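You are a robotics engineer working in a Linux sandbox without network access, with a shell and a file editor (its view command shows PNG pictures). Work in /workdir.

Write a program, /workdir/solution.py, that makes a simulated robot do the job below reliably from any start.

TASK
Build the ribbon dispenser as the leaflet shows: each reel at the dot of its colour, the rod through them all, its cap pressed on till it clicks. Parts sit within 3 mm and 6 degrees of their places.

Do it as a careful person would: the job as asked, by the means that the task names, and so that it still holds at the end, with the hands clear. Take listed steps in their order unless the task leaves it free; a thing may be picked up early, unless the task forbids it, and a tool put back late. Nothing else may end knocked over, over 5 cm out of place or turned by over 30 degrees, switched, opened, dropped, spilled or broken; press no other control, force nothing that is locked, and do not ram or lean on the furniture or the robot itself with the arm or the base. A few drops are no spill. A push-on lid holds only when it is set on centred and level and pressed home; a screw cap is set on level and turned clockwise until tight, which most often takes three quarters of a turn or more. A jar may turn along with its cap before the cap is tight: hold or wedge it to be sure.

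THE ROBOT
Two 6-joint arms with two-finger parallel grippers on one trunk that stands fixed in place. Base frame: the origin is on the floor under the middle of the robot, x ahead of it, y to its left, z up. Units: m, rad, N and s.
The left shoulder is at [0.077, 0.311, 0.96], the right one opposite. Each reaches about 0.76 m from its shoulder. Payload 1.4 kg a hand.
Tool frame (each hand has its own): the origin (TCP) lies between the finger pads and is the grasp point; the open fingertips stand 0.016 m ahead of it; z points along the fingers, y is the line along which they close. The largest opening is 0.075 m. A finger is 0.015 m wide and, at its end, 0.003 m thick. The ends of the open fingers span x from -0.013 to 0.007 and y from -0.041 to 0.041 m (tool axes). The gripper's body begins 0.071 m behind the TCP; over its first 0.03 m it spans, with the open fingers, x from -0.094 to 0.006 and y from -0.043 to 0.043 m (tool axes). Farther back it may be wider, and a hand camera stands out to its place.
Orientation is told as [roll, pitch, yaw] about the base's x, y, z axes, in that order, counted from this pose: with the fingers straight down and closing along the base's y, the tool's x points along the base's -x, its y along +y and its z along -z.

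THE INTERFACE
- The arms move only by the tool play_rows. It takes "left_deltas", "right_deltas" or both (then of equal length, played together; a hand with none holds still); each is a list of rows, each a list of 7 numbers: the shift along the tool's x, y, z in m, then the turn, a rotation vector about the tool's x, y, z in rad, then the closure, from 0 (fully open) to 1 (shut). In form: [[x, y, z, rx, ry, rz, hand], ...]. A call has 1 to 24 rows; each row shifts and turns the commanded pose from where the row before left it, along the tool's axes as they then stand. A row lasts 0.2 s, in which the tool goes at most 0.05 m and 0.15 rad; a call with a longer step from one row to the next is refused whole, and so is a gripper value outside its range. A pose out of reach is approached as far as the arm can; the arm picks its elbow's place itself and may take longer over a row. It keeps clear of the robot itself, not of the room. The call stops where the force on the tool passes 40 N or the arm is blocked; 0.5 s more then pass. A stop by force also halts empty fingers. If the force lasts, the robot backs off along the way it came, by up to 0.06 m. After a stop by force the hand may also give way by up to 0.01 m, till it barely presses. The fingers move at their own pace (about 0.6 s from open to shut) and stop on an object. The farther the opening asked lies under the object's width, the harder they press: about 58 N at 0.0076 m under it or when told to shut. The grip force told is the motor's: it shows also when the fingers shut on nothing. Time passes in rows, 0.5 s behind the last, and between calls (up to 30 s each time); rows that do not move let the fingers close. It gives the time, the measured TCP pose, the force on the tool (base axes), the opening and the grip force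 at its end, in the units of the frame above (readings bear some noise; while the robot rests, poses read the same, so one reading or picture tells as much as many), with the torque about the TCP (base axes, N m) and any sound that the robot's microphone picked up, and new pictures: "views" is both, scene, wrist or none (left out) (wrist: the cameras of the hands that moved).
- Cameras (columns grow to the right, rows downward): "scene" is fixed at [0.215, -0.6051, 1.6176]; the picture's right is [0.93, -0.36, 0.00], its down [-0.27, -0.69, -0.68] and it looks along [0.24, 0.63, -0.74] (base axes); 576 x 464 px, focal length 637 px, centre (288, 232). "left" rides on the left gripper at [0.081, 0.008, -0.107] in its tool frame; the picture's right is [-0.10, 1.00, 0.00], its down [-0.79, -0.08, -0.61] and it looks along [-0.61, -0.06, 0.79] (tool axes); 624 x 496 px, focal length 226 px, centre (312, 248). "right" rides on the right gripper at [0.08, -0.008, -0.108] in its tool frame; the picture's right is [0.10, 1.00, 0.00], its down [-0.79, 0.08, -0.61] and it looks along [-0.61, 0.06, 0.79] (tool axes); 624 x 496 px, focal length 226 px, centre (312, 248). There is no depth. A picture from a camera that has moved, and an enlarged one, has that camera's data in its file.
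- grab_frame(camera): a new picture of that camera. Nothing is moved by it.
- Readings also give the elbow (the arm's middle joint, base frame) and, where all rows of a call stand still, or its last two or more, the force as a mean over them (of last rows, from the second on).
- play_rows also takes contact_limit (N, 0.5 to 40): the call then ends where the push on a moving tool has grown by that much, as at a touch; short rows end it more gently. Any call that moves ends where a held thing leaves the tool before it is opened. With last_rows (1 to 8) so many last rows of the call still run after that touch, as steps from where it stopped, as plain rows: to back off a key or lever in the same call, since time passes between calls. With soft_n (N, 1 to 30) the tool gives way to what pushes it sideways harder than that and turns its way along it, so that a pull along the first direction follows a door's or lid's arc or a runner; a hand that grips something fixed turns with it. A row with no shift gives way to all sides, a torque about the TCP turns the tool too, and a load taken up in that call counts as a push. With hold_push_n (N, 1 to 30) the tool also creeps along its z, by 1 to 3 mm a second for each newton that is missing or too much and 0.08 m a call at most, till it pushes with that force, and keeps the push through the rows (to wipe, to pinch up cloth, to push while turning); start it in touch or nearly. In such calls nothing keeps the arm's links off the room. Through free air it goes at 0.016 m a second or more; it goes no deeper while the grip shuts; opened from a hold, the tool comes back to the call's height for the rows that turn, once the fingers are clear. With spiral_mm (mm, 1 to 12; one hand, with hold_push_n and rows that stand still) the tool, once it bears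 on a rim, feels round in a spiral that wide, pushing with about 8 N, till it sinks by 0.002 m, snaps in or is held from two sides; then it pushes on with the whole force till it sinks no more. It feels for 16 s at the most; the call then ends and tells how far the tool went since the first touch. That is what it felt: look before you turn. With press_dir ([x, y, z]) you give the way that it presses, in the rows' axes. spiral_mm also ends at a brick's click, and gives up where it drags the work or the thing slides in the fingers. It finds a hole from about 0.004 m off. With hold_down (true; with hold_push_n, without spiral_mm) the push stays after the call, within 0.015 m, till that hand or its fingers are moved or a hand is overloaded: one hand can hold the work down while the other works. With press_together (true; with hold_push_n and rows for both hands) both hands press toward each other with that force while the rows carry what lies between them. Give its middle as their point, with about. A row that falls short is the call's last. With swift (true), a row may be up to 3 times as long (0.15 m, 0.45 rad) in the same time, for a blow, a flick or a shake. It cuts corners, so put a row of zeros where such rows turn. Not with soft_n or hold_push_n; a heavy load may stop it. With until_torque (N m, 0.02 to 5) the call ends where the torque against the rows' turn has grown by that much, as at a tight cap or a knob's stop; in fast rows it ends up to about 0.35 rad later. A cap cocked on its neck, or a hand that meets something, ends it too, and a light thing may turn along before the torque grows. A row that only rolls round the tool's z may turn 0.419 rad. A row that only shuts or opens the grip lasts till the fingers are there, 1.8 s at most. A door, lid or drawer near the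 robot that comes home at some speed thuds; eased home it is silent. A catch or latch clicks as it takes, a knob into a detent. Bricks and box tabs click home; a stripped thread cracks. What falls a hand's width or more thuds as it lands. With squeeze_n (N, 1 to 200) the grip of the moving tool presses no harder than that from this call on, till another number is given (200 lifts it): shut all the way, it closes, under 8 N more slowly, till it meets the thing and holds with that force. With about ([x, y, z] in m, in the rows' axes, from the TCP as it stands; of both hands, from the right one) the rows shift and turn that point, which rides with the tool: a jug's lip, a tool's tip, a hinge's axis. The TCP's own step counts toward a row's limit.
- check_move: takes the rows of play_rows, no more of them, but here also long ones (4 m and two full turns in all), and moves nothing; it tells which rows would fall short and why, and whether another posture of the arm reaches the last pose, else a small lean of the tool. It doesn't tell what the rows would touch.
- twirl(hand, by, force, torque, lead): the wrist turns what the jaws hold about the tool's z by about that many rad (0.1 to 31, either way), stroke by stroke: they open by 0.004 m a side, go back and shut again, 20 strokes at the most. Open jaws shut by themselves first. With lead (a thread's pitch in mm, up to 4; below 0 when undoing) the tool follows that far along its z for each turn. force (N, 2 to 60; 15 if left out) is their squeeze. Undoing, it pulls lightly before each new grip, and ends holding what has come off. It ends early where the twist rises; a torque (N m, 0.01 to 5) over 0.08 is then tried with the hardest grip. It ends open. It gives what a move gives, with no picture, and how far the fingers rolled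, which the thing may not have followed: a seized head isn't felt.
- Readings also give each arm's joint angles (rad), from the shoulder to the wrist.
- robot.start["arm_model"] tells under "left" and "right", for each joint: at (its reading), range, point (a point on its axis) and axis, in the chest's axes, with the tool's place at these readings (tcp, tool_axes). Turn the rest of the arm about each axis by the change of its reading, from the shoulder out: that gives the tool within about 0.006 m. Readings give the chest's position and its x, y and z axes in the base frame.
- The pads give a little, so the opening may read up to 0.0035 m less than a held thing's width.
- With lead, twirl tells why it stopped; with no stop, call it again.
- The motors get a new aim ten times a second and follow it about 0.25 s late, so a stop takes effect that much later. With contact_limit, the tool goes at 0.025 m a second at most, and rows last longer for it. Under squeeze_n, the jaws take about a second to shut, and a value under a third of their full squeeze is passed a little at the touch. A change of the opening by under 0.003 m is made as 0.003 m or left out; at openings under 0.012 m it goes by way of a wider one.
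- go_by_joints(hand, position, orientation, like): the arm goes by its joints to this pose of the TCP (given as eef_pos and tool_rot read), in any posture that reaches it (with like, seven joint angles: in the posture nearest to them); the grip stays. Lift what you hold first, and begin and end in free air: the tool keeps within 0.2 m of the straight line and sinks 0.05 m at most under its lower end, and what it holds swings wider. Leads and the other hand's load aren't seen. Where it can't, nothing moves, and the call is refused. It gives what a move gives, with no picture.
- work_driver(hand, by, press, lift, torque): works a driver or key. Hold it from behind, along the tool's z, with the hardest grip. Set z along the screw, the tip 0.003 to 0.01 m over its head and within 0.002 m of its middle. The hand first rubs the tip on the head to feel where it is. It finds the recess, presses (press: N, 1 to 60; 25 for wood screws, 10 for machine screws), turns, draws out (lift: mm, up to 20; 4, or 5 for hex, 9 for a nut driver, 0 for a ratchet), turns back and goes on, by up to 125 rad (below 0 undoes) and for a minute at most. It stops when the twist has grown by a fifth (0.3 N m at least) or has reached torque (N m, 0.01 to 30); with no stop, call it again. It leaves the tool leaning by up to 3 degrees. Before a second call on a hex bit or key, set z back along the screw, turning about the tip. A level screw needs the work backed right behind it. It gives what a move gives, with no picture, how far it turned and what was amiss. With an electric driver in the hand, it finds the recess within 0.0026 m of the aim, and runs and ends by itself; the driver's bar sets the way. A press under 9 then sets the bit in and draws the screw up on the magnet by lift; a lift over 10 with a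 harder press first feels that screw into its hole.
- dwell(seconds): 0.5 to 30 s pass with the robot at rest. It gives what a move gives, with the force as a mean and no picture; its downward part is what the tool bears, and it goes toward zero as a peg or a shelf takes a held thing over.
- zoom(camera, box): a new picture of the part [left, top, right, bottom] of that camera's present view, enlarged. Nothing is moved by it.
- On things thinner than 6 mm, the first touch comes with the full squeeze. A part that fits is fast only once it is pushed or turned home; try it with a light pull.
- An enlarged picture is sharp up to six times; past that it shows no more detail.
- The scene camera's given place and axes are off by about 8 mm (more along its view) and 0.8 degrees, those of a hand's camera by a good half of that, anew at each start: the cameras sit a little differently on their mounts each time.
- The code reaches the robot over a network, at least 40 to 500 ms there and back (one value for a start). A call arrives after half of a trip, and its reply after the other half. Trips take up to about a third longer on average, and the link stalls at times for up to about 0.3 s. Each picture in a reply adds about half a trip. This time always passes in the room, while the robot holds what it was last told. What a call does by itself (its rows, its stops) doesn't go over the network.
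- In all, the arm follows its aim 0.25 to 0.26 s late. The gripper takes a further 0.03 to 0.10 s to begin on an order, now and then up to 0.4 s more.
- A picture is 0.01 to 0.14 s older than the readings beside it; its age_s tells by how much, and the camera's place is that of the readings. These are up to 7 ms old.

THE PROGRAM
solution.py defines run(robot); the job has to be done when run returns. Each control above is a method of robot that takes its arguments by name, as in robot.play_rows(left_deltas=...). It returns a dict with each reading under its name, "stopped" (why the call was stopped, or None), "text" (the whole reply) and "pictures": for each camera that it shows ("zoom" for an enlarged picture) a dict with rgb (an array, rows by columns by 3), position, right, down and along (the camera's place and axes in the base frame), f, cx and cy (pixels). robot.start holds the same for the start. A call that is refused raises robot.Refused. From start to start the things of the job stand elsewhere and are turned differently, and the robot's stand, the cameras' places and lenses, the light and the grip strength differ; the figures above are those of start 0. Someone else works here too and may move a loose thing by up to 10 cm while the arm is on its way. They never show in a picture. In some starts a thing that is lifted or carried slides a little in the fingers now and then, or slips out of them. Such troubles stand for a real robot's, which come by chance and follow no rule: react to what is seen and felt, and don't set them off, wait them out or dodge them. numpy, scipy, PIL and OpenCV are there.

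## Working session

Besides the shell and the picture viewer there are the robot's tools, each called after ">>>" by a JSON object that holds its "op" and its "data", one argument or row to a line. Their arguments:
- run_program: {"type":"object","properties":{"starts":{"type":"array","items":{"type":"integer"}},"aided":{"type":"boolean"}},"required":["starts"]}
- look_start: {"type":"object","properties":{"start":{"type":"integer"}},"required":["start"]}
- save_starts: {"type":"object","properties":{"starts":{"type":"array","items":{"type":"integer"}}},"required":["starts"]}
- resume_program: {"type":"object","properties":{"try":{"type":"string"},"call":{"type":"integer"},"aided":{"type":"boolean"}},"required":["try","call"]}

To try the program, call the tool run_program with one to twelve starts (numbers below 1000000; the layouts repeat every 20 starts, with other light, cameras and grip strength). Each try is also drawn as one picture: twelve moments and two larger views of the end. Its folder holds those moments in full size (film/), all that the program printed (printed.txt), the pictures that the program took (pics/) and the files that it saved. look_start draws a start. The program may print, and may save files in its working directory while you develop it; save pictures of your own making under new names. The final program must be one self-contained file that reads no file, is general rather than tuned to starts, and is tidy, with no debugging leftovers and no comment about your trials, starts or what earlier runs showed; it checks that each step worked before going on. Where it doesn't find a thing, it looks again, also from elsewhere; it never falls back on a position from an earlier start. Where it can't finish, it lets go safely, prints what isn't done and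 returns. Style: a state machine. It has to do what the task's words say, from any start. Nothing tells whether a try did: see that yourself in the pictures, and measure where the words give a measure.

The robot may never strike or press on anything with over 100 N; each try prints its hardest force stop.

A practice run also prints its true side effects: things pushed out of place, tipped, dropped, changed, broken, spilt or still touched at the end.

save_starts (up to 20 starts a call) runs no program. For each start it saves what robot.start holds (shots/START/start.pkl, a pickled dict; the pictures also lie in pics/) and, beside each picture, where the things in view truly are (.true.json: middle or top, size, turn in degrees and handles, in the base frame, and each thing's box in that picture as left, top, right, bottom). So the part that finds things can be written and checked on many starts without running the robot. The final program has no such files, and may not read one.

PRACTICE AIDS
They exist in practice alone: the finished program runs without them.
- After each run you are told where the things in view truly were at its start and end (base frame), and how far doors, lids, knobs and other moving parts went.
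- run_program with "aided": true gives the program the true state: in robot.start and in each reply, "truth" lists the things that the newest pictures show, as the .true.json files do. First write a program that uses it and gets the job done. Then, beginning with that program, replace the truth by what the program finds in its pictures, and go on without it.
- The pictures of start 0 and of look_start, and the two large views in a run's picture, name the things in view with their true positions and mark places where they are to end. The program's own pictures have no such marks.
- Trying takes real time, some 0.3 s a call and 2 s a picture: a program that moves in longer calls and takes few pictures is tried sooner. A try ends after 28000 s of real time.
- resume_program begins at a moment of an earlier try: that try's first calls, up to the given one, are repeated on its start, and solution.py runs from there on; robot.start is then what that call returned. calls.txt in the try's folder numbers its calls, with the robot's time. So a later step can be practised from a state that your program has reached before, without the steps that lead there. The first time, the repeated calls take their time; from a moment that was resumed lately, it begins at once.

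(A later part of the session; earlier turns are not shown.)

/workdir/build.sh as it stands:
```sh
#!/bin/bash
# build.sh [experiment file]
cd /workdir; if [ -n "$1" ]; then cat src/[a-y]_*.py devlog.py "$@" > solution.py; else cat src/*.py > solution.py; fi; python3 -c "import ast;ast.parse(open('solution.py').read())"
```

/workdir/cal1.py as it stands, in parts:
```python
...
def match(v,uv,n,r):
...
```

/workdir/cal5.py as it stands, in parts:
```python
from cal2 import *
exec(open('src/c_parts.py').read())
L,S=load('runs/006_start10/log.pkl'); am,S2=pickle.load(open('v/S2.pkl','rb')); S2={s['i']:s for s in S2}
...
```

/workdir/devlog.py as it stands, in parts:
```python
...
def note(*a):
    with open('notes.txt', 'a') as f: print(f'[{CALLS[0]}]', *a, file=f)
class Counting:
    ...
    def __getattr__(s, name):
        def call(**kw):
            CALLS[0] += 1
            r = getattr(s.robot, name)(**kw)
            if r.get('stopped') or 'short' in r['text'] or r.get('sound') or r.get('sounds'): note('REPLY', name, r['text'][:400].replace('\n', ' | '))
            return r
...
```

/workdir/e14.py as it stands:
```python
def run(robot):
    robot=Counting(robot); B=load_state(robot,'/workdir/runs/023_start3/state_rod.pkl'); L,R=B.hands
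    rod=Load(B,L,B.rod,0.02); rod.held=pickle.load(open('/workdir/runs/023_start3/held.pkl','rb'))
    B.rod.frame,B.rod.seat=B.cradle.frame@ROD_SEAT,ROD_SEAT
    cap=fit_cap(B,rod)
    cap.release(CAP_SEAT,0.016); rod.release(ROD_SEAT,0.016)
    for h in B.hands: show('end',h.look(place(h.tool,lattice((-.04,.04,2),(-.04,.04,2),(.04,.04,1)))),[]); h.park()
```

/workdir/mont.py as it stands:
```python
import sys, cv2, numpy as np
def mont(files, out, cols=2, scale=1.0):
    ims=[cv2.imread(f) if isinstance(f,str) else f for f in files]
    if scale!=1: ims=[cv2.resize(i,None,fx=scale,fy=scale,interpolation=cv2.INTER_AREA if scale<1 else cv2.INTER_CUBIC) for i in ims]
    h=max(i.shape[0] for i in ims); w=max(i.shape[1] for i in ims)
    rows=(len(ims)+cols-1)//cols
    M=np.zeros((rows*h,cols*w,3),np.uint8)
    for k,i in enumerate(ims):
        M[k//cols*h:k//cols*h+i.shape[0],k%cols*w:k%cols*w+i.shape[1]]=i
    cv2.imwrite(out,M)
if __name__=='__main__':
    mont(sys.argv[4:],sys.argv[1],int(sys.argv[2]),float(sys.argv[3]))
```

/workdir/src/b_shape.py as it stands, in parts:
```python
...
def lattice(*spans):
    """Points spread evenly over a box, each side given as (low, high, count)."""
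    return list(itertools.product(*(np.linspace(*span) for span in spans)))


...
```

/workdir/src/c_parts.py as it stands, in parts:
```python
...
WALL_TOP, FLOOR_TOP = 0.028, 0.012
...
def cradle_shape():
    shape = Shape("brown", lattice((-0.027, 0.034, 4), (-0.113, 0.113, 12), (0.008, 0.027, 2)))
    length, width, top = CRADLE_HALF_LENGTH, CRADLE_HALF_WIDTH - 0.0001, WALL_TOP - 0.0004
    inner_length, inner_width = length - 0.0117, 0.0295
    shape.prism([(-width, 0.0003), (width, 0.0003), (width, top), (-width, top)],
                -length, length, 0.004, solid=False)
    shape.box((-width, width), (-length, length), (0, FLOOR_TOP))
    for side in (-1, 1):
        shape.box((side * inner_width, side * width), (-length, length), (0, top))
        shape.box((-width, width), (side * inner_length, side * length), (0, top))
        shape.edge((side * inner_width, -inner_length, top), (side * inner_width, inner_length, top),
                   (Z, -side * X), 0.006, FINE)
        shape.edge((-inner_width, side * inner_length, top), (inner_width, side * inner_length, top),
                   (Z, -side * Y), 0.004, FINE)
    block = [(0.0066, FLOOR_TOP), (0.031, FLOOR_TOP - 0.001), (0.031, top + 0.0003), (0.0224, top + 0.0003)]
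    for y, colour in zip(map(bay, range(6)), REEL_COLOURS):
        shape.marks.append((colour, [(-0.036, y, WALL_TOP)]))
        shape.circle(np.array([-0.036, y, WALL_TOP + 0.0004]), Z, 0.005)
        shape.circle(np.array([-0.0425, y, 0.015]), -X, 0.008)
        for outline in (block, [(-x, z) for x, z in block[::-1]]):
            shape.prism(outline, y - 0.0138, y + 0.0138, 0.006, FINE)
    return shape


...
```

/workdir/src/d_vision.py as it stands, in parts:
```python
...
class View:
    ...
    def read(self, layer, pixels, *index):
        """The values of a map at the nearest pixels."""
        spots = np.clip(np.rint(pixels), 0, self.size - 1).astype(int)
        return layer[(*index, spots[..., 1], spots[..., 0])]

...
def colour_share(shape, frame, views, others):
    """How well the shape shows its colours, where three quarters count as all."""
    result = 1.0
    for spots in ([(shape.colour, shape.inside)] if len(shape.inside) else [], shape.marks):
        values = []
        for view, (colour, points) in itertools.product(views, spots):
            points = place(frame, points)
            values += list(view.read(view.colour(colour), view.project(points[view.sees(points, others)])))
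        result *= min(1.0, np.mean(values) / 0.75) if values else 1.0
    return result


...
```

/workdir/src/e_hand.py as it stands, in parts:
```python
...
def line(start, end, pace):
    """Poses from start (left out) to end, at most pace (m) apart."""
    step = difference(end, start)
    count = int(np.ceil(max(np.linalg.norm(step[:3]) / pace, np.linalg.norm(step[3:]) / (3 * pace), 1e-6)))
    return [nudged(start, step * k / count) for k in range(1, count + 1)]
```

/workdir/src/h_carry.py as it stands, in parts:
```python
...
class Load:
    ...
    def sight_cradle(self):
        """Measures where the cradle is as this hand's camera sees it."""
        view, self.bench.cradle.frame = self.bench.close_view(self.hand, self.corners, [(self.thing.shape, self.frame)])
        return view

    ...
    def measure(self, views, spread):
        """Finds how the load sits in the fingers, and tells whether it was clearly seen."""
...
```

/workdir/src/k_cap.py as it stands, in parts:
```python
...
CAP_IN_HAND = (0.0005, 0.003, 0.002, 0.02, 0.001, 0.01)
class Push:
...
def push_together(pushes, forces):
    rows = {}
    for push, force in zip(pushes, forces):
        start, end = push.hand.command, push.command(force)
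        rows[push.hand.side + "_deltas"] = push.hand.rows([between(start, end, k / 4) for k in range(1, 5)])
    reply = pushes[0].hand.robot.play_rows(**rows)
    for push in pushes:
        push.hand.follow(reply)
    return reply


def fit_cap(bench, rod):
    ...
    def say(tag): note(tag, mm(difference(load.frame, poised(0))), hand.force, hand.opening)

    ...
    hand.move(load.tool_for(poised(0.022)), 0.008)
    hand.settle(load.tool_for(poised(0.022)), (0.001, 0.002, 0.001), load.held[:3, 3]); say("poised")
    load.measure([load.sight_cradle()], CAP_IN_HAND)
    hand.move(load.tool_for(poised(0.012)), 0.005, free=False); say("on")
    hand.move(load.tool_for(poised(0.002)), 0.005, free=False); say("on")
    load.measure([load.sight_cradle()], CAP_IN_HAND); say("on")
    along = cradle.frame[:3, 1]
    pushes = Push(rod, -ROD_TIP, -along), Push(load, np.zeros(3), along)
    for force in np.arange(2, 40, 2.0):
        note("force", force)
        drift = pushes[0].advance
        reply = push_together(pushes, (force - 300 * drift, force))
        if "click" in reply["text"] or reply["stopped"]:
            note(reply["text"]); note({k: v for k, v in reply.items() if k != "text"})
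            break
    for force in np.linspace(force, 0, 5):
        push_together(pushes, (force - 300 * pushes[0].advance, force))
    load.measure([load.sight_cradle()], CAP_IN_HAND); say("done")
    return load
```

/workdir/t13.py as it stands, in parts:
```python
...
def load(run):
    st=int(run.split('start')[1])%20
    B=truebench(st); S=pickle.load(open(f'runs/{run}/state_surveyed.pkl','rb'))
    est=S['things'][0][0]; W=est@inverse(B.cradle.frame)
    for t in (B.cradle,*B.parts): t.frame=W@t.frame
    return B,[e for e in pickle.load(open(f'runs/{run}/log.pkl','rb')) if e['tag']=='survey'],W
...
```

>>> {"op": "resume_program", "data": {
  "try": "023_start3",
  "call": 498
}}

```text
start 3: the program ran to its end; ended at 925 s after 59 calls; force stops 2, the hardest at 41 N; side effects: none; picture: runs/024_start3/film.png
truly, at the start (base frame, m): dispenser cradle middle [0.531, 0.042, 0.755], turned 55.0 degrees; end board middle [0.54, 0.24, 0.773], turned -90.0 degrees; end board middle [0.54, -0.14, 0.773], turned -90.0 degrees; divider middle [0.355, -0.14, 0.767], turned -90.0 degrees; divider middle [0.355, -0.195, 0.767], turned -90.0 degrees; divider middle [0.355, -0.25, 0.767], turned -90.0 degrees; divider middle [0.45, -0.17, 0.767], turned -90.0 degrees; divider middle [0.45, -0.225, 0.767], turned -90.0 degrees; red satin reel middle [0.45, 0.302, 0.765], turned 180.0 degrees; orange satin reel middle [0.355, 0.24, 0.765], turned 180.0 degrees; yellow satin reel middle [0.45, 0.364, 0.765], turned 180.0 degrees; green satin reel middle [0.355, 0.364, 0.765], turned 180.0 degrees; blue satin reel middle [0.45, 0.24, 0.765], turned 180.0 degrees; purple satin reel middle [0.355, 0.302, 0.765], turned 180.0 degrees;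 reel rod middle [0.355, 0.055, 0.756], turned -90.0 degrees; rod cap middle [0.54, -0.23, 0.749], turned 90.0 degrees
truly, at the end (base frame, m): dispenser cradle middle [0.436, 0.02, 0.755], turned -92.0 degrees; end board middle [0.439, 0.125, 0.787], turned -92.0 degrees; end board middle [0.433, -0.083, 0.787], turned -92.0 degrees; divider middle [0.434, -0.048, 0.781], turned -92.0 degrees; divider middle [0.435, -0.014, 0.781], turned -92.0 degrees; divider middle [0.436, 0.02, 0.781], turned -92.0 degrees; divider middle [0.437, 0.055, 0.781], turned -92.0 degrees; divider middle [0.438, 0.089, 0.781], turned -92.0 degrees; red satin reel middle [0.438, 0.106, 0.783], turned 178.0 degrees; orange satin reel middle [0.437, 0.073, 0.782], turned -108.0 degrees; yellow satin reel middle [0.436, 0.038, 0.782], turned -109.0 degrees; green satin reel middle [0.435, 0.004, 0.782], turned -109.0 degrees; blue satin reel middle [0.434, -0.029, 0.783], turned 178.0 degrees; purple satin reel middle [0.433, -0.064, 0.782], turned -146.0 degrees; reel rod middle [0.436, 0.023, 0.782], turned 179.0 degrees; rod cap middle [0.432, -0.102, 0.782], turned 179.0 degrees
```

```bash
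cd /workdir && cut -c1-900 runs/024_start3/notes.txt; python3 mont.py v/a.png 3 0.75 runs/024_start3/ov*.jpg
```

```text
[503] inspect cap 0.91 162 [  1.6  -2.5   0.2   2.8  -0.8 -11.7]
[510] taken [-0.5 -0.4  0.9 -1.3 -0.7 -0.6] [-0.1  0.4 -0.1 -2.  -0.1 -0. ] 0.0177
[515] close view right 0.9 155 [-2.2  0.1 -3.7  4.2 -3.3  6.7]
[515] measure 0.75 94 [ 0.1 -1.  -0.5 -2.4  0.   0.2]
[520] poised [  0.4 -22.4  -0.8   0.3  -2.5  -0.2] [ 1.5 -0.4 -1.4] 0.0177
[521] close view right 0.88 158 [ 0.3  0.3  0.5  0.3  2.9 -0.1]
[521] measure 0.82 94 [  0.   -0.1  -0.4 -10.    0.    2.7]
[522] on [  0.8 -11.9   0.8  -1.5   5.1  -7.2] [-1.6  0.  -0.1] 0.0177
[523] on [  1.9  -5.2   0.5  -4.2  -0.6 -11.1] [ 0.1 -2.9  1.9] 0.0177
[524] close view right 0.88 152 [-0.3  0.6 -0.8 -2.   0.   0.2]
[524] measure 0.86 92 [-0.1 -0.  -0.1 -6.6  0.1  1.4]
[524] on [ 1.3 -6.5  0.4 -8.4  0.5 -8. ] [ 0.1 -2.9  1.9] 0.0177
[524] force 2.0
[524]      left 0.0 [0. 0. 0. 0. 0. 0.] [2.4 2.7 0.4] 0.019
[524]      right 0.0 [0. 0. 0. 0. 0. 0.] [ 0.1 -2.9  1.9] 0.0177
[525] force 4.0
[525]      left 0.1 [ 0.8 -0.   0.2 -2.  -3.4 -0.9] [-0.9  3.1 -0.8] 0.019
[525]      right 0.7 [-1.2  0.  -1.2 -1.6  1.8  0.4] [ 1.2 -1.5  0.2] 0.0177
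[526] force 6.0
[526]      left 0.8 [ 0.9 -0.   0.1 -0.1 -3.4 -1.9] [-1.4  4.7 -0.5] 0.019
[526]      right 1.4 [-0.7  0.  -1.4 -1.6  1.8 -1.6] [ 3.  -5.  -1.9] 0.0177
[527] force 8.0
[527]      left 1.2 [ 0.9 -0.  -0.4 -0.1 -3.4  0.1] [-1.3  5.8 -1.7] 0.019
[527]      right 1.9 [-0.8  0.  -1.6 -4.6  1.9 -1.6] [ 3.4 -5.4 -0.2] 0.0177
[528] force 10.0
[528]      left 1.7 [ 0.8 -0.  -1.   0.9 -3.4  0. ] [ 1.7  8.2 -0.5] 0.019
[528]      right 2.6 [-0.7  0.  -1.7 -4.7  2.   0.5] [ 2.3 -9.   1. ] 0.0177
[529] force 12.0
[529]      left 2.2 [ 0.8 -0.  -1.1  0.9 -1.7  1. ] [ 1.7 10.1 -1.1] 0.019
[529]      right 3.2 [-0.4  0.  -1.5 -6.7 -0.4  0.8] [ -0.9 -10.5   1. ] 0.0177
[530] force 14.0
[530]      left 3.0 [ 0.8 -0.  -0.8  2.9 -1.6  0.9] [-0.4 12.5  0.2] 0.019
[530]      right 3.7 [-0.3  0.  -1.7 -8.7 -1.2  0.3] [ -1.4 -11.5   0.4] 0.0177
[531] force 16.0
[531]      left 3.4 [ 0.6 -0.  -0.9  4.9  0.   3.9] [-2.5 14.7 -0.3] 0.019
[531]      right 4.2 [-0.4  0.  -2.2 -8.8 -1.1  2.3] [ -0.6 -15.3   1.1] 0.0177
[532] force 18.0
[532]      left 3.8 [ 0.1  0.  -1.7  6.9  0.9  3.3] [-1.3 15.  -0.8] 0.019
[532]      right 5.2 [-0.   0.  -2.3 -9.8 -3.5  2.7] [ -0.8 -17.4  -1. ] 0.0177
[533] force 20.0
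[533]      left 4.4 [ 0.1  0.  -1.7  6.8  0.9  3.3] [-1.2 18.6 -0.2] 0.019
[533]      right 6.5 [  0.4   0.   -2.8 -11.8  -1.8   1.9] [  1.5 -20.6   1.9] 0.0177
[534] force 22.0
[534]      left 4.9 [-0.1  0.  -1.7  6.8  0.9  3.3] [ 0.  21.  -0.4] 0.019
[534]      right 7.1 [  0.6   0.   -2.8 -15.8  -3.4   0.7] [ -1.4 -22.5   4. ] 0.0177
[535] force 24.0
[535]      left 5.1 [ 0.3  0.  -1.7  6.8  0.1  1.8] [-2.6 23.2  0. ] 0.019
[535]      right 7.7 [  0.6   0.   -3.1 -13.8  -3.4  -1.3] [ -1.9 -23.7   2.3] 0.0177
[536] force 26.0
[536]      left 5.5 [ 0.3  0.  -1.7  7.7 -1.6  0.8] [-4.7 22.5  0.5] 0.019
[536]      right 8.5 [  0.9   0.   -3.2 -15.8  -3.4  -3.3] [ -2.7 -25.4   3.9] 0.0177
[537] force 28.0
[537]      left 6.3 [ 0.2  0.  -1.9  7.6 -1.5 -0.2] [-0.6 26.   0.8] 0.019
[537]      right 9.2 [  1.2   0.   -3.4 -15.9  -5.   -2.4] [ -1.  -28.6   3.6] 0.0177
[538] force 30.0
[538]      left 6.7 [ 0.2  0.  -1.8  8.6 -3.2 -1.2] [-1.8 29.5  1.7] 0.019
[538]      right 9.9 [  1.2   0.   -3.4 -15.9  -4.9  -2.3] [ -2.3 -31.7   4.4] 0.0177
[539] force 32.0
[539]      left 7.1 [ 0.1  0.  -1.7  8.6 -3.2  0.8] [ 0.1 30.7  1.7] 0.019
[539]      right 10.8 [  1.4  -0.   -3.6 -17.9  -5.7  -2.9] [ -5.8 -34.1   5.7] 0.0177
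[540] force 34.0
[540]      left 7.5 [ 0.3  0.  -1.4  7.5 -1.5 -2.2] [-0.7 32.7  1.9] 0.019
[540]      right 11.9 [  1.4   0.   -4.3 -14.   -3.1  -3.1] [ -1.2 -37.1   6.8] 0.0177
[541] REPLY play_rows t: 895.2 | left_eef_pos: [0.4401, 0.1433, 0.792] | left_tool_rot: [-0.014, 0.513, 1.557] | left_wrist_force: [-0.3, 2.9, 2.3] | left_wrist_torque: [0.18, 0.03, 0.03] | left_grip_width: 0.019 | left_finger_force: 54.3 | left_joint angles: [0.096, 0.709, 0.0, 1.85, 0.52, 1.061, 1.672] | left_elbow: [0.2509, 0.2819, 1.161] | right_eef_pos: [0.4315, -0.1059, 0.7968] | right_tool_rot: [-0.022, 0.574, -1.609] | right_wrist_f
[541] t: 895.2
left_eef_pos: [0.4401, 0.1433, 0.792]
left_tool_rot: [-0.014, 0.513, 1.557]
left_wrist_force: [-0.3, 2.9, 2.3]
left_wrist_torque: [0.18, 0.03, 0.03]
left_grip_width: 0.019
left_finger_force: 54.3
left_joint angles: [0.096, 0.709, 0.0, 1.85, 0.52, 1.061, 1.672]
left_elbow: [0.2509, 0.2819, 1.161]
right_eef_pos: [0.4315, -0.1059, 0.7968]
right_tool_rot: [-0.022, 0.574, -1.609]
right_wrist_force: [-1.6, -5.2, 1.4]
right_wrist_torque: [0.19, -0.06, 0.04]
right_grip_width: 0.0177
right_finger_force: 54.3
right_joint angles: [0.178, 0.691, 0.0, 1.899, 0.438, 1.007, 1.815]
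right_elbow: [0.2451, -0.2659, 1.1628]
left joints allow a turn about the tool's z of: [3.84, -0.349]
right joints allow a turn about the tool's z of: [0.175, -4.014]
chest position: [-0.0003, -0.0001, 0.9602]
chest axes: [[1.0, 0.0001, 0.0001], [-0.0001, 1.0, 0.0001], [-0.0001, -0.0001, 1.0]]
stops so far: 1, the hardest at 40 N
stopped in row 4 (right hand): the force on the tool passed its limit at 40 N (the readings are from after the stop); the commanded pose is now the measured one
[541] {'stopped': 'stopped in row 4 (right hand): the force on the tool passed its limit at 40 N (the readings are from after the stop); the commanded pose is now the measured one', 't': 895.2, 'left_eef_pos': [0.4401, 0.1433, 0.792], 'left_tool_rot': [-0.014, 0.513, 1.557], 'left_wrist_force': [-0.3, 2.9, 2.3], 'left_wrist_torque': [0.18, 0.03, 0.03], 'left_grip_width': 0.019, 'left_finger_force': 54.3, 'left_joint angles': [0.096, 0.709, 0.0, 1.85, 0.52, 1.061, 1.672], 'left_elbow': [0.2509, 0.2819, 1.161], 'right_eef_pos': [0.4315, -0.1059, 0.7968], 'right_tool_rot': [-0.022, 0.574, -1.609], 'right_wrist_force': [-1.6, -5.2, 1.4], 'right_wrist_torque': [0.19, -0.06, 0.04], 'right_grip_width': 0.0177, 'right_finger_force': 54.3, 'right_joint angles': [0.178, 0.691, 0.0, 1.899, 0.438, 1.007, 1.815], 'right_elbow': [0.2451, -0.2659, 1.1628], "left joints allow a turn about the tool's z o
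[541]      left -0.3 [ -0.2  -0.    1.1 -37.4   4.3  -1.6] [-0.3  2.9  2.3] 0.019
[541]      right 4.4 [ 0.9 -0.  -1.  21.1 -4.3  3.6] [-1.6 -5.2  1.4] 0.0177
[542] REPLY play_rows t: 897.1 | left_eef_pos: [0.4402, 0.1438, 0.7918] | left_tool_rot: [-0.025, 0.506, 1.545] | left_wrist_force: [-1.7, 3.7, 1.2] | left_wrist_torque: [0.16, -0.1, -0.01] | left_grip_width: 0.019 | left_finger_force: 53.6 | left_joint angles: [0.096, 0.705, 0.0, 1.854, 0.515, 1.068, 1.665] | left_elbow: [0.2501, 0.2818, 1.1609] | right_eef_pos: [0.4317, -0.1042, 0.797] | right_tool_rot: [0.002, 0.565, -1.59] | right_wrist
[542]      left -0.9 [ -0.4  -0.    1.3 -44.2  14.    5.1] [-1.7  3.7  1.2] 0.019
[542]      right 6.0 [ 0.4  0.  -1.3 30.  16.  -2.2] [-0.9 -3.3  2. ] 0.0177
[543]      left 4.6 [ 0.1  0.  -1.2 26.   4.3  1.6] [-1.9 27.1  3. ] 0.019
[543]      right 13.4 [  1.    0.   -3.2  -9.1  15.7 -10.1] [ -5.9 -28.    7.5] 0.0177
[544]      left 2.0 [-0.  -0.   0.4 17.   2.6 -2. ] [-6.4 21.1  3.6] 0.019
[544]      right 11.9 [ 0.5  0.  -1.8  0.   8.4 -7.1] [ -8.2 -23.9  10.9] 0.0177
[545]      left -0.5 [-0.5  0.   1.  12.  -1.6 -4.3] [-4.  12.7  3.5] 0.019
[545]      right 10.0 [-0.4  0.  -0.9  7.   0.1 -1.7] [ -6.4 -16.2  10.6] 0.0177
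[547] close view right 0.93 146 [ 0.2  0.7 -0.4  0.1 -0.3 -0.4]
[547] measure 0.66 68 [ 0.1 -0.   0.6  8.9 -0.1  0.8]
[547] done [ 1.6  0.1  0.9 -7.2  4.8 -6.4] [-4.  -7.6 11.7] 0.0177
```

View /workdir/v/a.png

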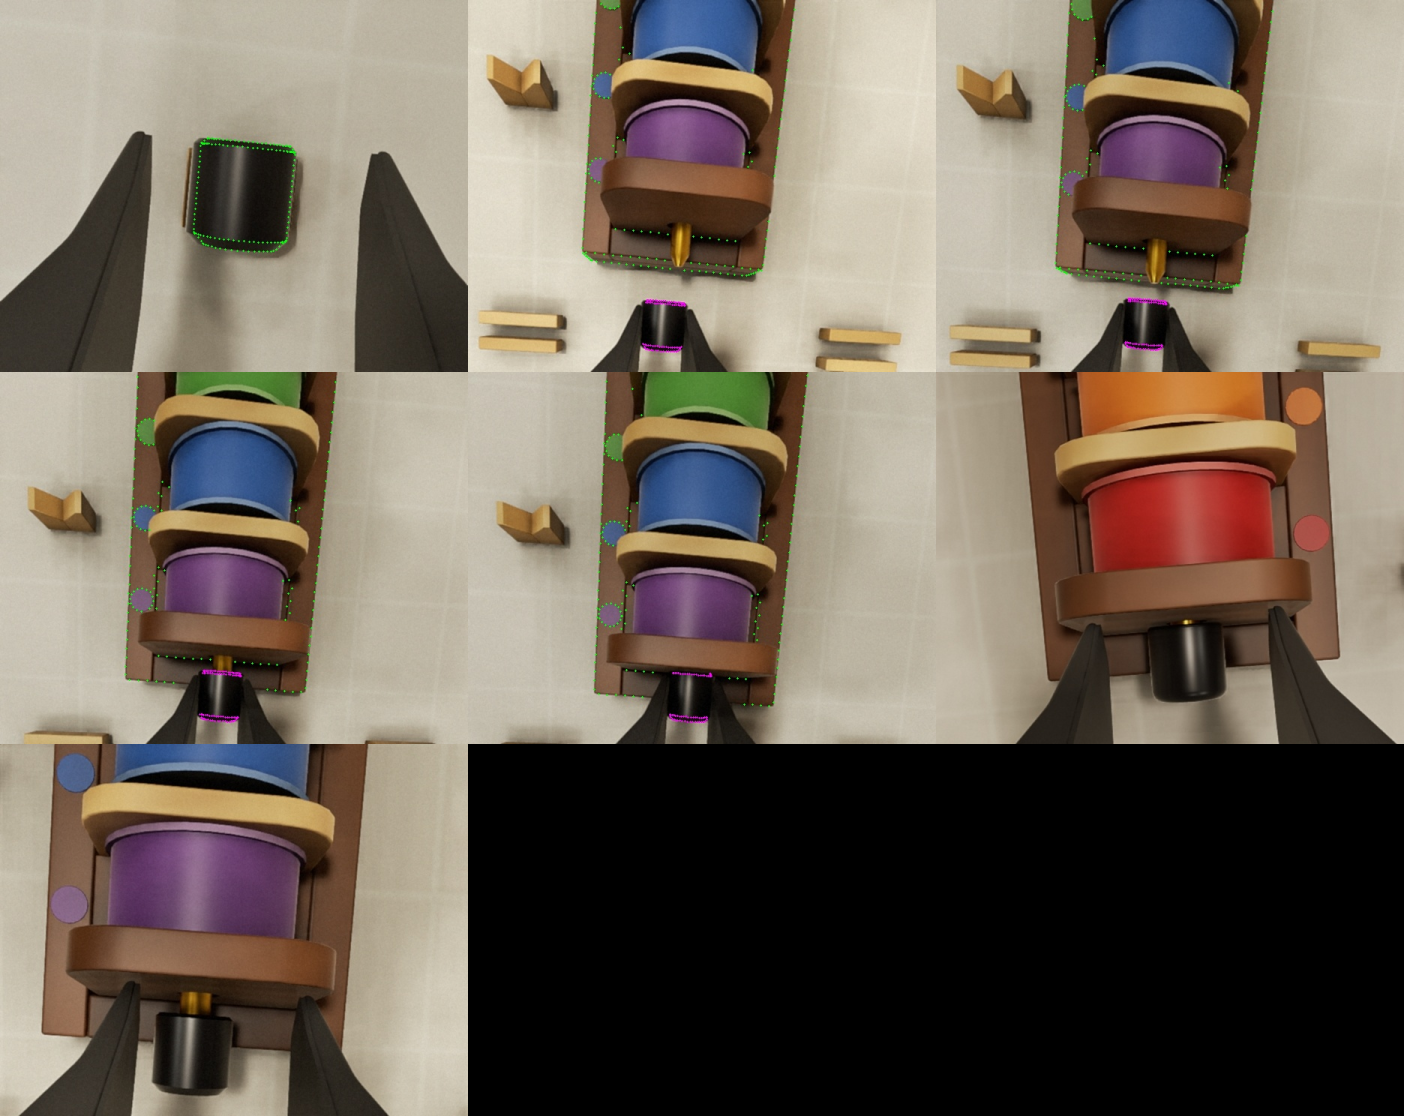

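```bash
cd /workdir && python3 - <<'EOF'
p='devlog.py'; s=open(p).read()
a=s.index("            if r.get('stopped') or"); b=s.index("            return r",a)
s=s[:a]+'''            odd = [l for l in r['text'].split('\\n') if not l.startswith(('t:', 'left_', 'right_', 'left joints', 'right joints', 'chest', 'stops so far'))]
            if odd and name not in ('zoom', 'grab_frame'): note('REPLY', name, ' | '.join(odd)[:300], [k for k in r if not k.startswith(('left', 'right', 'chest')) and k not in ('t', 'text', 'stopped', 'pictures')])
'''+s[b:]
open(p,'w').write(s)
p='src/k_cap.py'; s=open(p).read()
a=s.index('    for force in np.arange(2, 40'); b=s.index('    load.measure([load.sight_cradle()], CAP_IN_HAND); say("done")')
s=s[:a]+'''    for force in [0,-2,-4,-2,0,3,6,9,12,6,0,-2,-4,-4,0,5,10,14,18,21,24,16,8,0,-2,-4,-6,0]:
        note("force", force)
        reply = push_together(pushes, (force, force))
        if force in (0,): load.measure([load.sight_cradle()], CAP_IN_HAND); say("at")
'''+s[b:]
open(p,'w').write(s)
EOF
./build.sh e14.py
```

```text
(no output)
```

>>> {"op": "resume_program", "data": {
  "try": "023_start3",
  "call": 498
}}

```text
start 3: the program crashed; ended at 855 s after 16 calls; force stops 0; side effects: ribbon dispenser rod is still touched; ribbon dispenser cap is still touched; picture: runs/025_start3/film.png
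truly, at the start (base frame, m): dispenser cradle middle [0.531, 0.042, 0.755], turned 55.0 degrees; end board middle [0.54, 0.24, 0.773], turned -90.0 degrees; end board middle [0.54, -0.14, 0.773], turned -90.0 degrees; divider middle [0.355, -0.14, 0.767], turned -90.0 degrees; divider middle [0.355, -0.195, 0.767], turned -90.0 degrees; divider middle [0.355, -0.25, 0.767], turned -90.0 degrees; divider middle [0.45, -0.17, 0.767], turned -90.0 degrees; divider middle [0.45, -0.225, 0.767], turned -90.0 degrees; red satin reel middle [0.45, 0.302, 0.765], turned 180.0 degrees; orange satin reel middle [0.355, 0.24, 0.765], turned 180.0 degrees; yellow satin reel middle [0.45, 0.364, 0.765], turned 180.0 degrees; green satin reel middle [0.355, 0.364, 0.765], turned 180.0 degrees; blue satin reel middle [0.45, 0.24, 0.765], turned 180.0 degrees; purple satin reel middle [0.355, 0.302, 0.765], turned 180.0 degrees; reel rod middle [0.355, 0.055, 0.756], turned -90.0 degrees; rod cap middle [0.54, -0.23, 0.749], turned 90.0 degrees
truly, at the end (base frame, m): dispenser cradle middle [0.436, 0.02, 0.755], turned -92.0 degrees; end board middle [0.439, 0.123, 0.787], turned -92.0 degrees; end board middle [0.433, -0.085, 0.787], turned -91.0 degrees; divider middle [0.434, -0.049, 0.781], turned -92.0 degrees; divider middle [0.435, -0.015, 0.781], turned -92.0 degrees; divider middle [0.435, 0.02, 0.781], turned -92.0 degrees; divider middle [0.436, 0.054, 0.781], turned -92.0 degrees; divider middle [0.438, 0.088, 0.781], turned -92.0 degrees; red satin reel middle [0.438, 0.105, 0.783], turned 176.0 degrees; orange satin reel middle [0.437, 0.072, 0.782], turned 115.0 degrees; yellow satin reel middle [0.436, 0.038, 0.782], turned 115.0 degrees; green satin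 reel middle [0.435, 0.003, 0.782], turned 115.0 degrees; blue satin reel middle [0.434, -0.03, 0.783], turned 178.0 degrees; purple satin reel middle [0.433, -0.068, 0.782], turned 96.0 degrees; reel rod middle [0.437, 0.021, 0.782], turned 177.0 degrees; rod cap middle [0.43, -0.131, 0.784], turned -171.0 degrees
Traceback (most recent call last):
  File "solution.py", line 1573, in run
    cap=fit_cap(B,rod)
  File "solution.py", line 1500, in fit_cap
    load.measure([load.sight_cradle()], CAP_IN_HAND)
                  ~~~~~~~~~~~~~~~~~^^
  File "solution.py", line 1250, in sight_cradle
    view, self.bench.cradle.frame = self.bench.close_view(self.hand, self.corners, [(self.thing.shape, self.frame)])
                                    ~~~~~~~~~~~~~~~~~~~~~^^^^^^^^^^^^^^^^^^^^^^^^^^^^^^^^^^^^^^^^^^^^^^^^^^^^^^^^^^^
  File "solution.py", line 1018, in close_view
    raise Setback("the cradle is not where it was")
<run_path>.Setback: the cradle is not where it was
```

```bash
cd /workdir && cut -c1-300 runs/025_start3/notes.txt; python3 mont.py v/a.png 2 1 runs/025_start3/ov*.jpg
```

```text
[503] inspect cap 0.91 161 [ 1.6 -2.   0.   1.1 -0.9 -9.8]
[509] taken [-0.9 -1.1  1.1 -0.4  1.6  1.1] [ 1.6 -0.1  0.2  1.3 -5.8 -0.9] 0.0175
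[514] close view right 0.55 151 [-2.   0.1 -3.5  5.3 -2.8  6.5]
```

View /workdir/v/a.png

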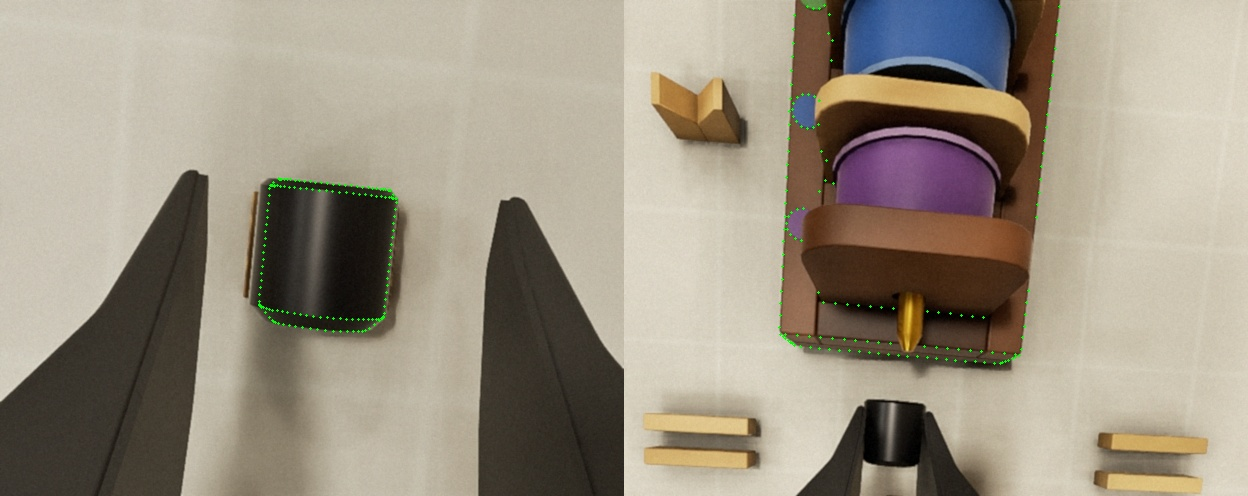

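```bash
cd /workdir && python3 - <<'EOF'
p='src/c_parts.py'; s=open(p).read()
s=s.replace("shape.marks.append((colour, [(-0.036, y, WALL_TOP)]))","shape.marks.append((colour, lattice((-0.0385, -0.0335, 3), (y - 0.002, y + 0.002, 2), (WALL_TOP, WALL_TOP, 1))))")
open(p,'w').write(s)
p='src/d_vision.py'; s=open(p).read()
s=s.replace("""        values = []
        for view, (colour, points)""","""        values = [1.0] * 3
        for view, (colour, points)""").replace("result *= min(1.0, np.mean(values) / 0.75) if values else 1.0","result *= min(1.0, np.mean(values) / 0.75)")
s=s.replace('''where three quarters count as all."""''','''where three quarters count as all and a few points tell little."""''')
open(p,'w').write(s)
EOF
./build.sh e14.py
```

```text
(no output)
```

>>> {"op": "resume_program", "data": {
  "try": "023_start3",
  "call": 498
}}

```text
start 3: the program ran to its end; ended at 934 s after 66 calls; force stops 0; side effects: none; picture: runs/026_start3/film.png
truly, at the start (base frame, m): dispenser cradle middle [0.531, 0.042, 0.755], turned 55.0 degrees; end board middle [0.54, 0.24, 0.773], turned -90.0 degrees; end board middle [0.54, -0.14, 0.773], turned -90.0 degrees; divider middle [0.355, -0.14, 0.767], turned -90.0 degrees; divider middle [0.355, -0.195, 0.767], turned -90.0 degrees; divider middle [0.355, -0.25, 0.767], turned -90.0 degrees; divider middle [0.45, -0.17, 0.767], turned -90.0 degrees; divider middle [0.45, -0.225, 0.767], turned -90.0 degrees; red satin reel middle [0.45, 0.302, 0.765], turned 180.0 degrees; orange satin reel middle [0.355, 0.24, 0.765], turned 180.0 degrees; yellow satin reel middle [0.45, 0.364, 0.765], turned 180.0 degrees; green satin reel middle [0.355, 0.364, 0.765], turned 180.0 degrees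; blue satin reel middle [0.45, 0.24, 0.765], turned 180.0 degrees; purple satin reel middle [0.355, 0.302, 0.765], turned 180.0 degrees; reel rod middle [0.355, 0.055, 0.756], turned -90.0 degrees; rod cap middle [0.54, -0.23, 0.749], turned 90.0 degrees
truly, at the end (base frame, m): dispenser cradle middle [0.436, 0.02, 0.755], turned -92.0 degrees; end board middle [0.439, 0.124, 0.787], turned -92.0 degrees; end board middle [0.432, -0.084, 0.787], turned -92.0 degrees; divider middle [0.434, -0.049, 0.781], turned -92.0 degrees; divider middle [0.435, -0.015, 0.781], turned -92.0 degrees; divider middle [0.435, 0.02, 0.781], turned -92.0 degrees; divider middle [0.437, 0.054, 0.781], turned -92.0 degrees; divider middle [0.438, 0.088, 0.781], turned -92.0 degrees; red satin reel middle [0.438, 0.105, 0.783], turned 178.0 degrees; orange satin reel middle [0.437, 0.072, 0.782], turned -97.0 degrees; yellow satin reel middle [0.436, 0.038, 0.782], turned -96.0 degrees; green satin reel middle [0.435, 0.003, 0.782], turned -96.0 degrees; blue satin reel middle [0.434, -0.03, 0.783], turned 178.0 degrees; purple satin reel middle [0.433, -0.068, 0.782], turned -85.0 degrees; reel rod middle [0.436, 0.023, 0.782], turned 178.0 degrees; rod cap middle [0.431, -0.103, 0.782], turned 178.0 degrees
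```

```bash
cd /workdir && grep -v "close view\|measure" runs/026_start3/notes.txt | cut -c1-300 | python3 -c "
import sys,re
out=''
for l in sys.stdin:
    l=l.rstrip()
    m=re.match(r'\[\d+\]\s+(left|right) (\S+) \[.*?\] (\[.*?\])',l)
    out+= (' | '+m[1][0]+' '+m[2]+' '+m[3]) if m else '\n'+l
print(out)"
```

```text
[503] inspect cap 0.9 184 [  1.8  -2.7   0.    2.8  -0.8 -12.7]
[508] taken [-0.4 -0.7  0.8  1.2  1.3  1.8] [-0.1 -0.1  0.2  0.  -0.  -1. ] 0.0177
[515] poised [  0.6 -23.1   0.1  -0.8  -5.8  -2.3] [ 2.3 -1.  -0.2] 0.0177
[517] on [  0.3 -11.4  -0.1   1.6  -5.4  -0. ] [-1.4  0.1  0.4] 0.0177
[518] on [ 2.  -4.2  1.  -2.  -4.6 -4.5] [ 0.  -2.9  0.3] 0.0177
[519] on [ 1.7 -6.5  0.8  1.8 -6.3 -3.7] [ 0.  -2.9  0.3] 0.0177
[519] force 0 | l 0.0 [2.4 2.7 0.4] | r 0.0 [ 0.  -2.9  0.3]
[521] at [ 1.8 -6.7  1.1 -1.6 -4.1 -4.5] [-0.2 -0.7  0.3] 0.0177
[521] force -2 | l -0.2 [-0.6  1.4 -0.8] | r -0.4 [-0.2 -0.7  0.3]
[522] force -4 | l -2.1 [-0.1 -0.6 -1.5] | r -2.3 [0.4 0.5 0.4]
[523] force -2 | l -3.8 [-0.4 -3.  -1.5] | r -4.6 [1.7 0.8 1.1]
[524] force 0 | l -4.9 [-1.5 -0.7 -0.3] | r -6.2 [-0.2  1.5  0.1]
[526] at [ -0.4 -11.1  -0.1  -8.4  -1.7   8.8] [0.1 0.  1.5] 0.0177
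[526] force 3 | l -5.4 [-1.   0.3 -0.8] | r -6.6 [0.1 0.  1.5]
[527] force 6 | l -0.1 [ 0.3  0.9 -1.1] | r 0.7 [-1.5 -1.3  0.1]
[528] force 9 | l 1.2 [ 1.7  5.5 -0.3] | r 2.1 [-0.2 -5.6  0.6]
[529] force 12 | l 2.5 [-0.7  9.6 -0.3] | r 2.9 [ 0.  -9.3  1.3]
[530] force 6 | l 3.1 [ 0.4 12.3  0.7] | r 3.7 [ -1.1 -13.7   0.5]
[531] force 0 | l 1.8 [-0.5  7.3 -0.3] | r 2.4 [-2.5 -9.   1.2]
[533] at [  1.5  -6.3   0.5 -10.4   1.6  -5.7] [-1.4 -2.8  2.3] 0.0177
[533] force -2 | l 0.1 [-1.1  1.9 -0.2] | r 0.3 [-1.4 -2.8  2.3]
[534] force -4 | l -2.8 [ 0.  -0.7 -1.9] | r -0.8 [0.4 0.7 1.4]
[535] force -4 | l -3.8 [-2.3 -2.3  0.8] | r -2.6 [-0.6  1.8  2.6]
[536] force 0 | l -4.1 [-1.2 -1.9 -0.1] | r -3.5 [1.8 1.4 1.9]
[538] at [  1.   -7.4   0.6 -12.7 -12.6  10.4] [-0.8  0.7  1.5] 0.0177
[538] force 5 | l -3.1 [-3.3  0.1  0.8] | r -2.5 [-0.8  0.7  1.5]
[539] force 10 | l 0.5 [ 0.7  4.8 -1. ] | r 1.9 [-1.  -4.4  0. ]
[540] force 14 | l 1.8 [ 1.4 10.5 -0.2] | r 3.7 [-0.5 -9.6 -0.4]
[541] force 18 | l 3.3 [-0.7 14.4 -0.2] | r 4.7 [ -1.4 -14.4  -0.6]
[542] REPLY play_rows heard: snap ['heard']
[542] force 21 | l 4.6 [-0.7 18.2 -0.9] | r 6.7 [  0.1 -19.    0.9]
[543] force 24 | l 5.4 [-2.9 22.1  0.1] | r 7.7 [ -2.5 -23.5   2.3]
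[544] force 16 | l 6.4 [-0.9 26.1  1. ] | r 8.4 [ -1.2 -26.1   2.8]
[545] force 8 | l 4.1 [-0.2 18.8  0.1] | r 6.8 [ -1.8 -21.    3.1]
[546] force 0 | l 1.7 [-1.1 10.5  0.2] | r 5.1 [ -1.4 -13.3   4.6]
[548] at [  1.4  -4.4   0.9 -13.5   1.8  -6.3] [-1.9 -5.4  4. ] 0.0177
[548] force -2 | l -1.0 [-1.4  2.7  0.4] | r 2.2 [-1.9 -5.4  4. ]
[549] force -4 | l -3.2 [-2.   1.   0.8] | r 1.7 [-1.1 -1.4  3.8]
[550] force -6 | l -4.5 [-0.1 -3.4  0. ] | r 0.0 [0.3 1.7 2.9]
[551] force 0 | l -5.4 [-0.6 -4.7  0.2] | r -0.8 [-0.2  3.5  4.3]
[553] at [  1.5  -4.    1.   -8.6 -10.3   0.4] [ 2.  -0.4  0.9] 0.0177
[554] done [ 1.3 -4.   1.1 -5.4 -9.6  0. ] [ 2.  -0.4  0.9] 0.0177
```

```bash
cd /workdir && ls runs/002_start0 runs/002_start0/pics runs/003_start10/pics | head -80; cat e1.py
```

```text
runs/002_start0:
calls.txt
film
film.png
pics
printed.txt
solution.py

runs/002_start0/pics:
000_left.json
000_left.png
000_right.json
000_right.png
000_scene.json
000_scene.png
001_zoom.json
001_zoom.png
002_zoom.json
002_zoom.png
003_zoom.json
003_zoom.png
004_zoom.json
004_zoom.png
005_zoom.json
005_zoom.png
006_zoom.json
006_zoom.png
007_zoom.json
007_zoom.png
008_zoom.json
008_zoom.png
009_zoom.json
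009_zoom.png
011_zoom.json
011_zoom.png
012_zoom.json
012_zoom.png
013_zoom.json
013_zoom.png

runs/003_start10/pics:
000_left.json
000_left.png
000_right.json
000_right.png
000_scene.json
000_scene.png
def run(robot):
    t0=time.time()
    L=Arm(robot,'left'); Rr=Arm(robot,'right'); keep('start',robot.start)
    r=Rr.go([0.27,-0.45,0.98],[0,0,0]); print(r['text'])
    L.go([0.40,0.0,0.90],[0,0,0])
    for i in range(3): L.go(L.cp,tag='still')
    r=snap(robot,'left'); print(r['text'], r.keys()); snap(robot,'scene')
    for d in ([1,0,0],[0,1,0],[0,0,1]):
        for sg in (1,-1):
            for i in range(6): L.go(L.cp+sg*0.002*np.array(d),tag=str(sg*np.array(d)))
    print(time.time()-t0)
    L.go([0.42,0.0,0.83],[0,0,0])
    snap(robot,'left')
    for box in ([60,100,260,260],[212,100,412,260],[360,100,560,260],[260,150,364,233]): snap(robot,'left',box)
    snap(robot,'scene')
    L.close(1.0); snap(robot,'left'); snap(robot,'left',[260,190,364,273])
    snap(robot,'scene',[170,100,370,260])
    L.close(0.5); snap(robot,'left')
    L.close(0.0)
    L.go([0.42,0.0,0.83],[0,0,1.57]); snap(robot,'left'); snap(robot,'scene',[170,100,370,260])
    print(time.time()-t0)
    dump()
```

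```bash
cd /workdir && python3 mont.py v/a.png 4 0.6 runs/002_start0/pics/*zoom.png
```

```text
(no output)
```

View /workdir/v/a.png

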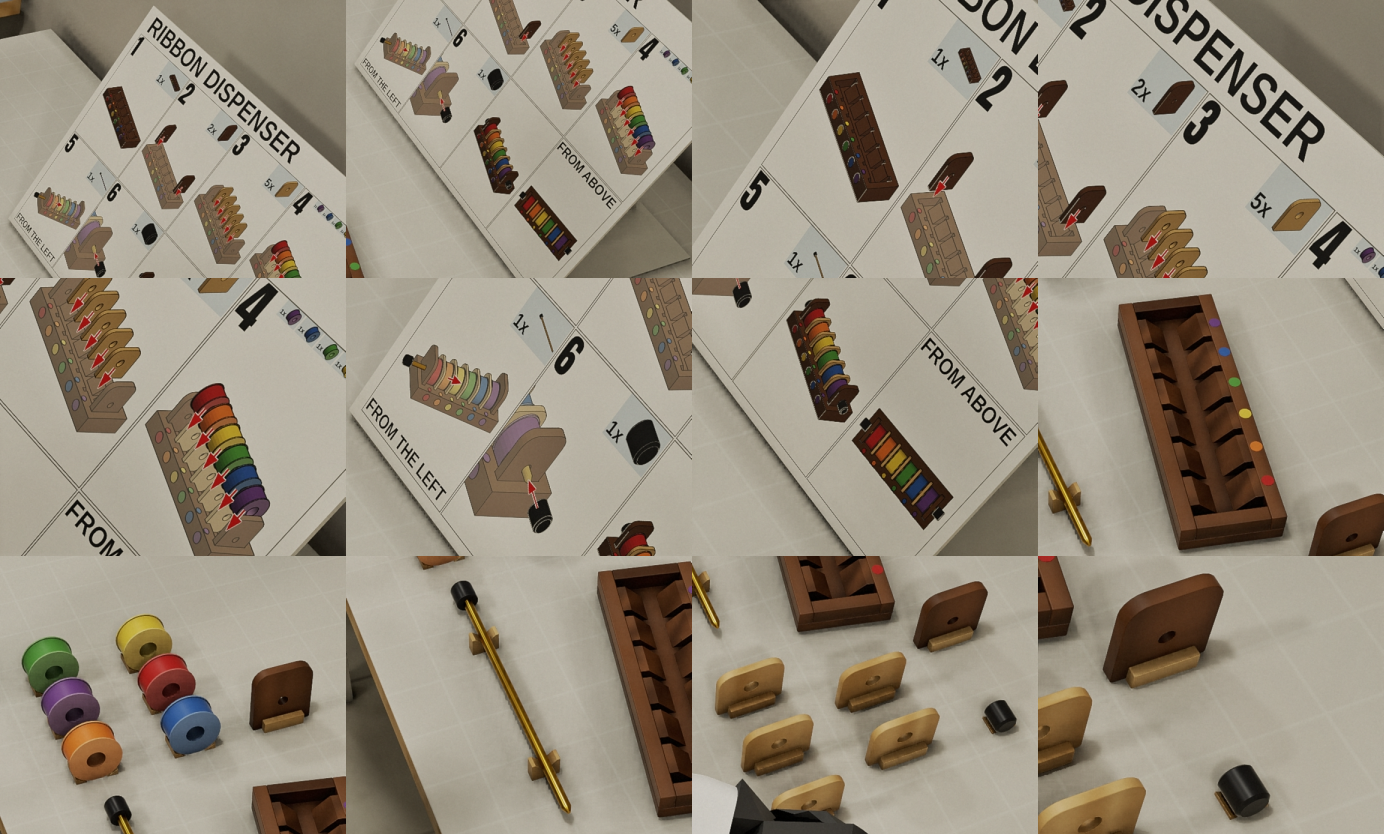

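```bash
cd /workdir && python3 - <<'EOF'
import cv2,numpy as np
im=cv2.imread('runs/002_start0/pics/007_zoom.png'); print(im.shape)
c=im[200:430,250:450]; c=(255*(c/255.)**0.55).astype(np.uint8)
cv2.imwrite('v/a.png',cv2.resize(c,None,fx=5,fy=5,interpolation=cv2.INTER_CUBIC))
EOF
```

```text
(464, 576, 3)
```

View /workdir/v/a.png

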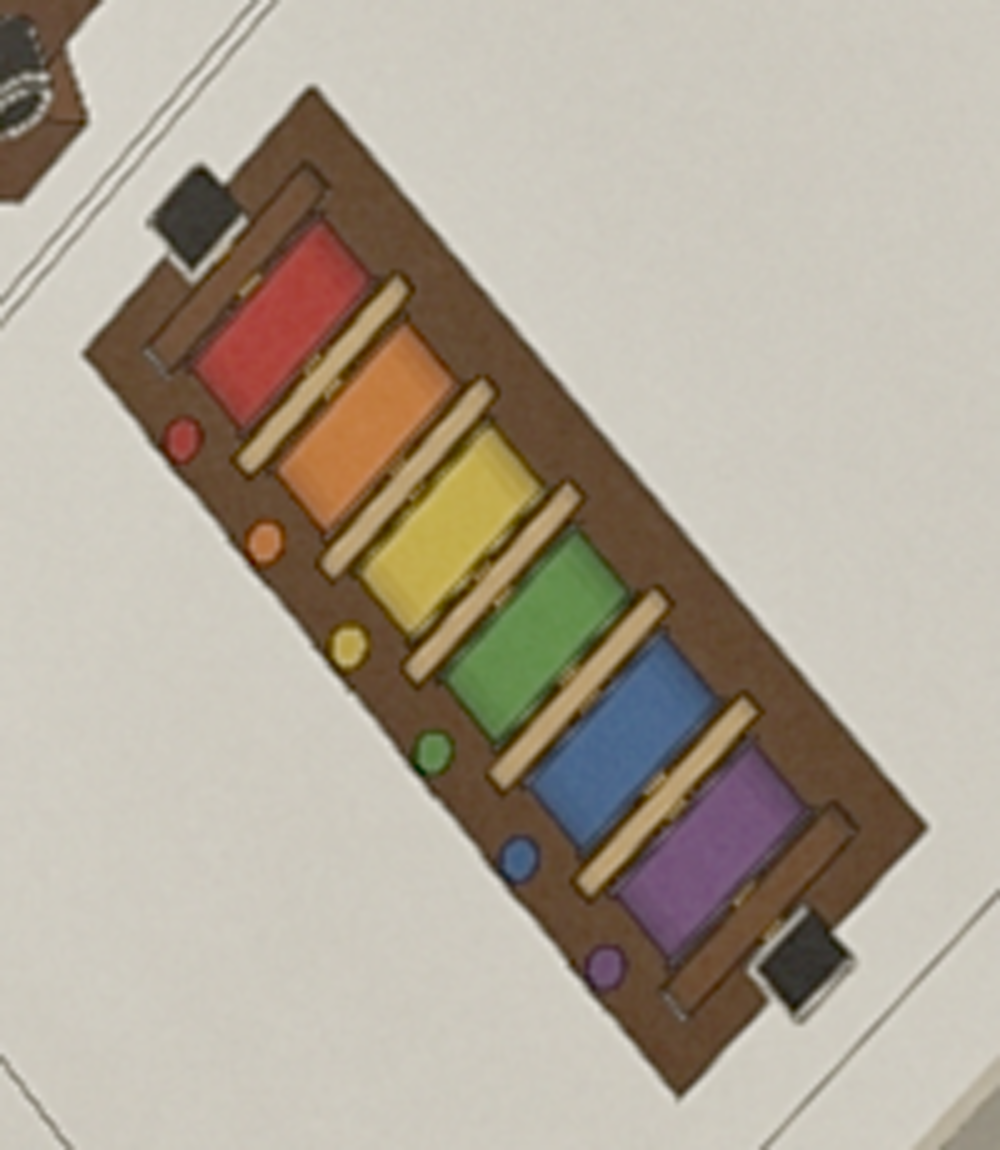

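```bash
cd /workdir && python3 - <<'EOF'
import cv2,numpy as np
H=cv2.getPerspectiveTransform(np.float32([(312,86),(84,354),(680,1100),(928,826)]),np.float32([(42,121.8),(-42,121.8),(-42,-121.8),(42,-121.8)]))
P=dict(head_out=(176,193),head_in=(220,245),cap_out=(826,988),cap_in=(779,936),board_red=(237,270),board_purple=(760,912),red_dot=(183,440),purple_dot=(604,967))
for k,p in P.items(): print(k,cv2.perspectiveTransform(np.float32([[p]]),H)[0,0].round(1))
EOF
```

```text
head_out [  0.2 131.2]
head_in [  0.5 112.8]
cap_out [   0.5 -129.8]
cap_in [  -0.3 -112.9]
board_red [-1.000e-01  1.049e+02]
board_purple [  -0.2 -105.5]
red_dot [-36.2  86.1]
purple_dot [-36.4 -85.9]
```

```bash
cd /workdir && python3 - <<'EOF'
import cv2,numpy as np
im=cv2.imread('v/a.png')
src=np.float32([(312,86),(84,354),(680,1100),(928,826)]); k=6
dst=np.float32([(150*k-y*k,60*k-x*k) for x,y in [(42,121.8),(-42,121.8),(-42,-121.8),(42,-121.8)]])
w=cv2.warpPerspective(im,cv2.getPerspectiveTransform(src,dst),(300*k,120*k),flags=cv2.INTER_CUBIC)
for y in list(range(-135,-95,5))+list(range(100,140,5)):
    u=150*k-y*k; cv2.line(w,(u,44*k),(u,47*k),(0,255,0),1); cv2.putText(w,str(abs(y)),(u-14,43*k),0,0.4,(0,255,0),1)
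o=np.hstack([w[35*k:85*k,10*k:60*k],w[35*k:85*k,240*k:290*k]])
cv2.imwrite('v/b.png',cv2.resize(o,None,fx=2.4,fy=2.4,interpolation=cv2.INTER_CUBIC))
EOF
```

```text
(no output)
```

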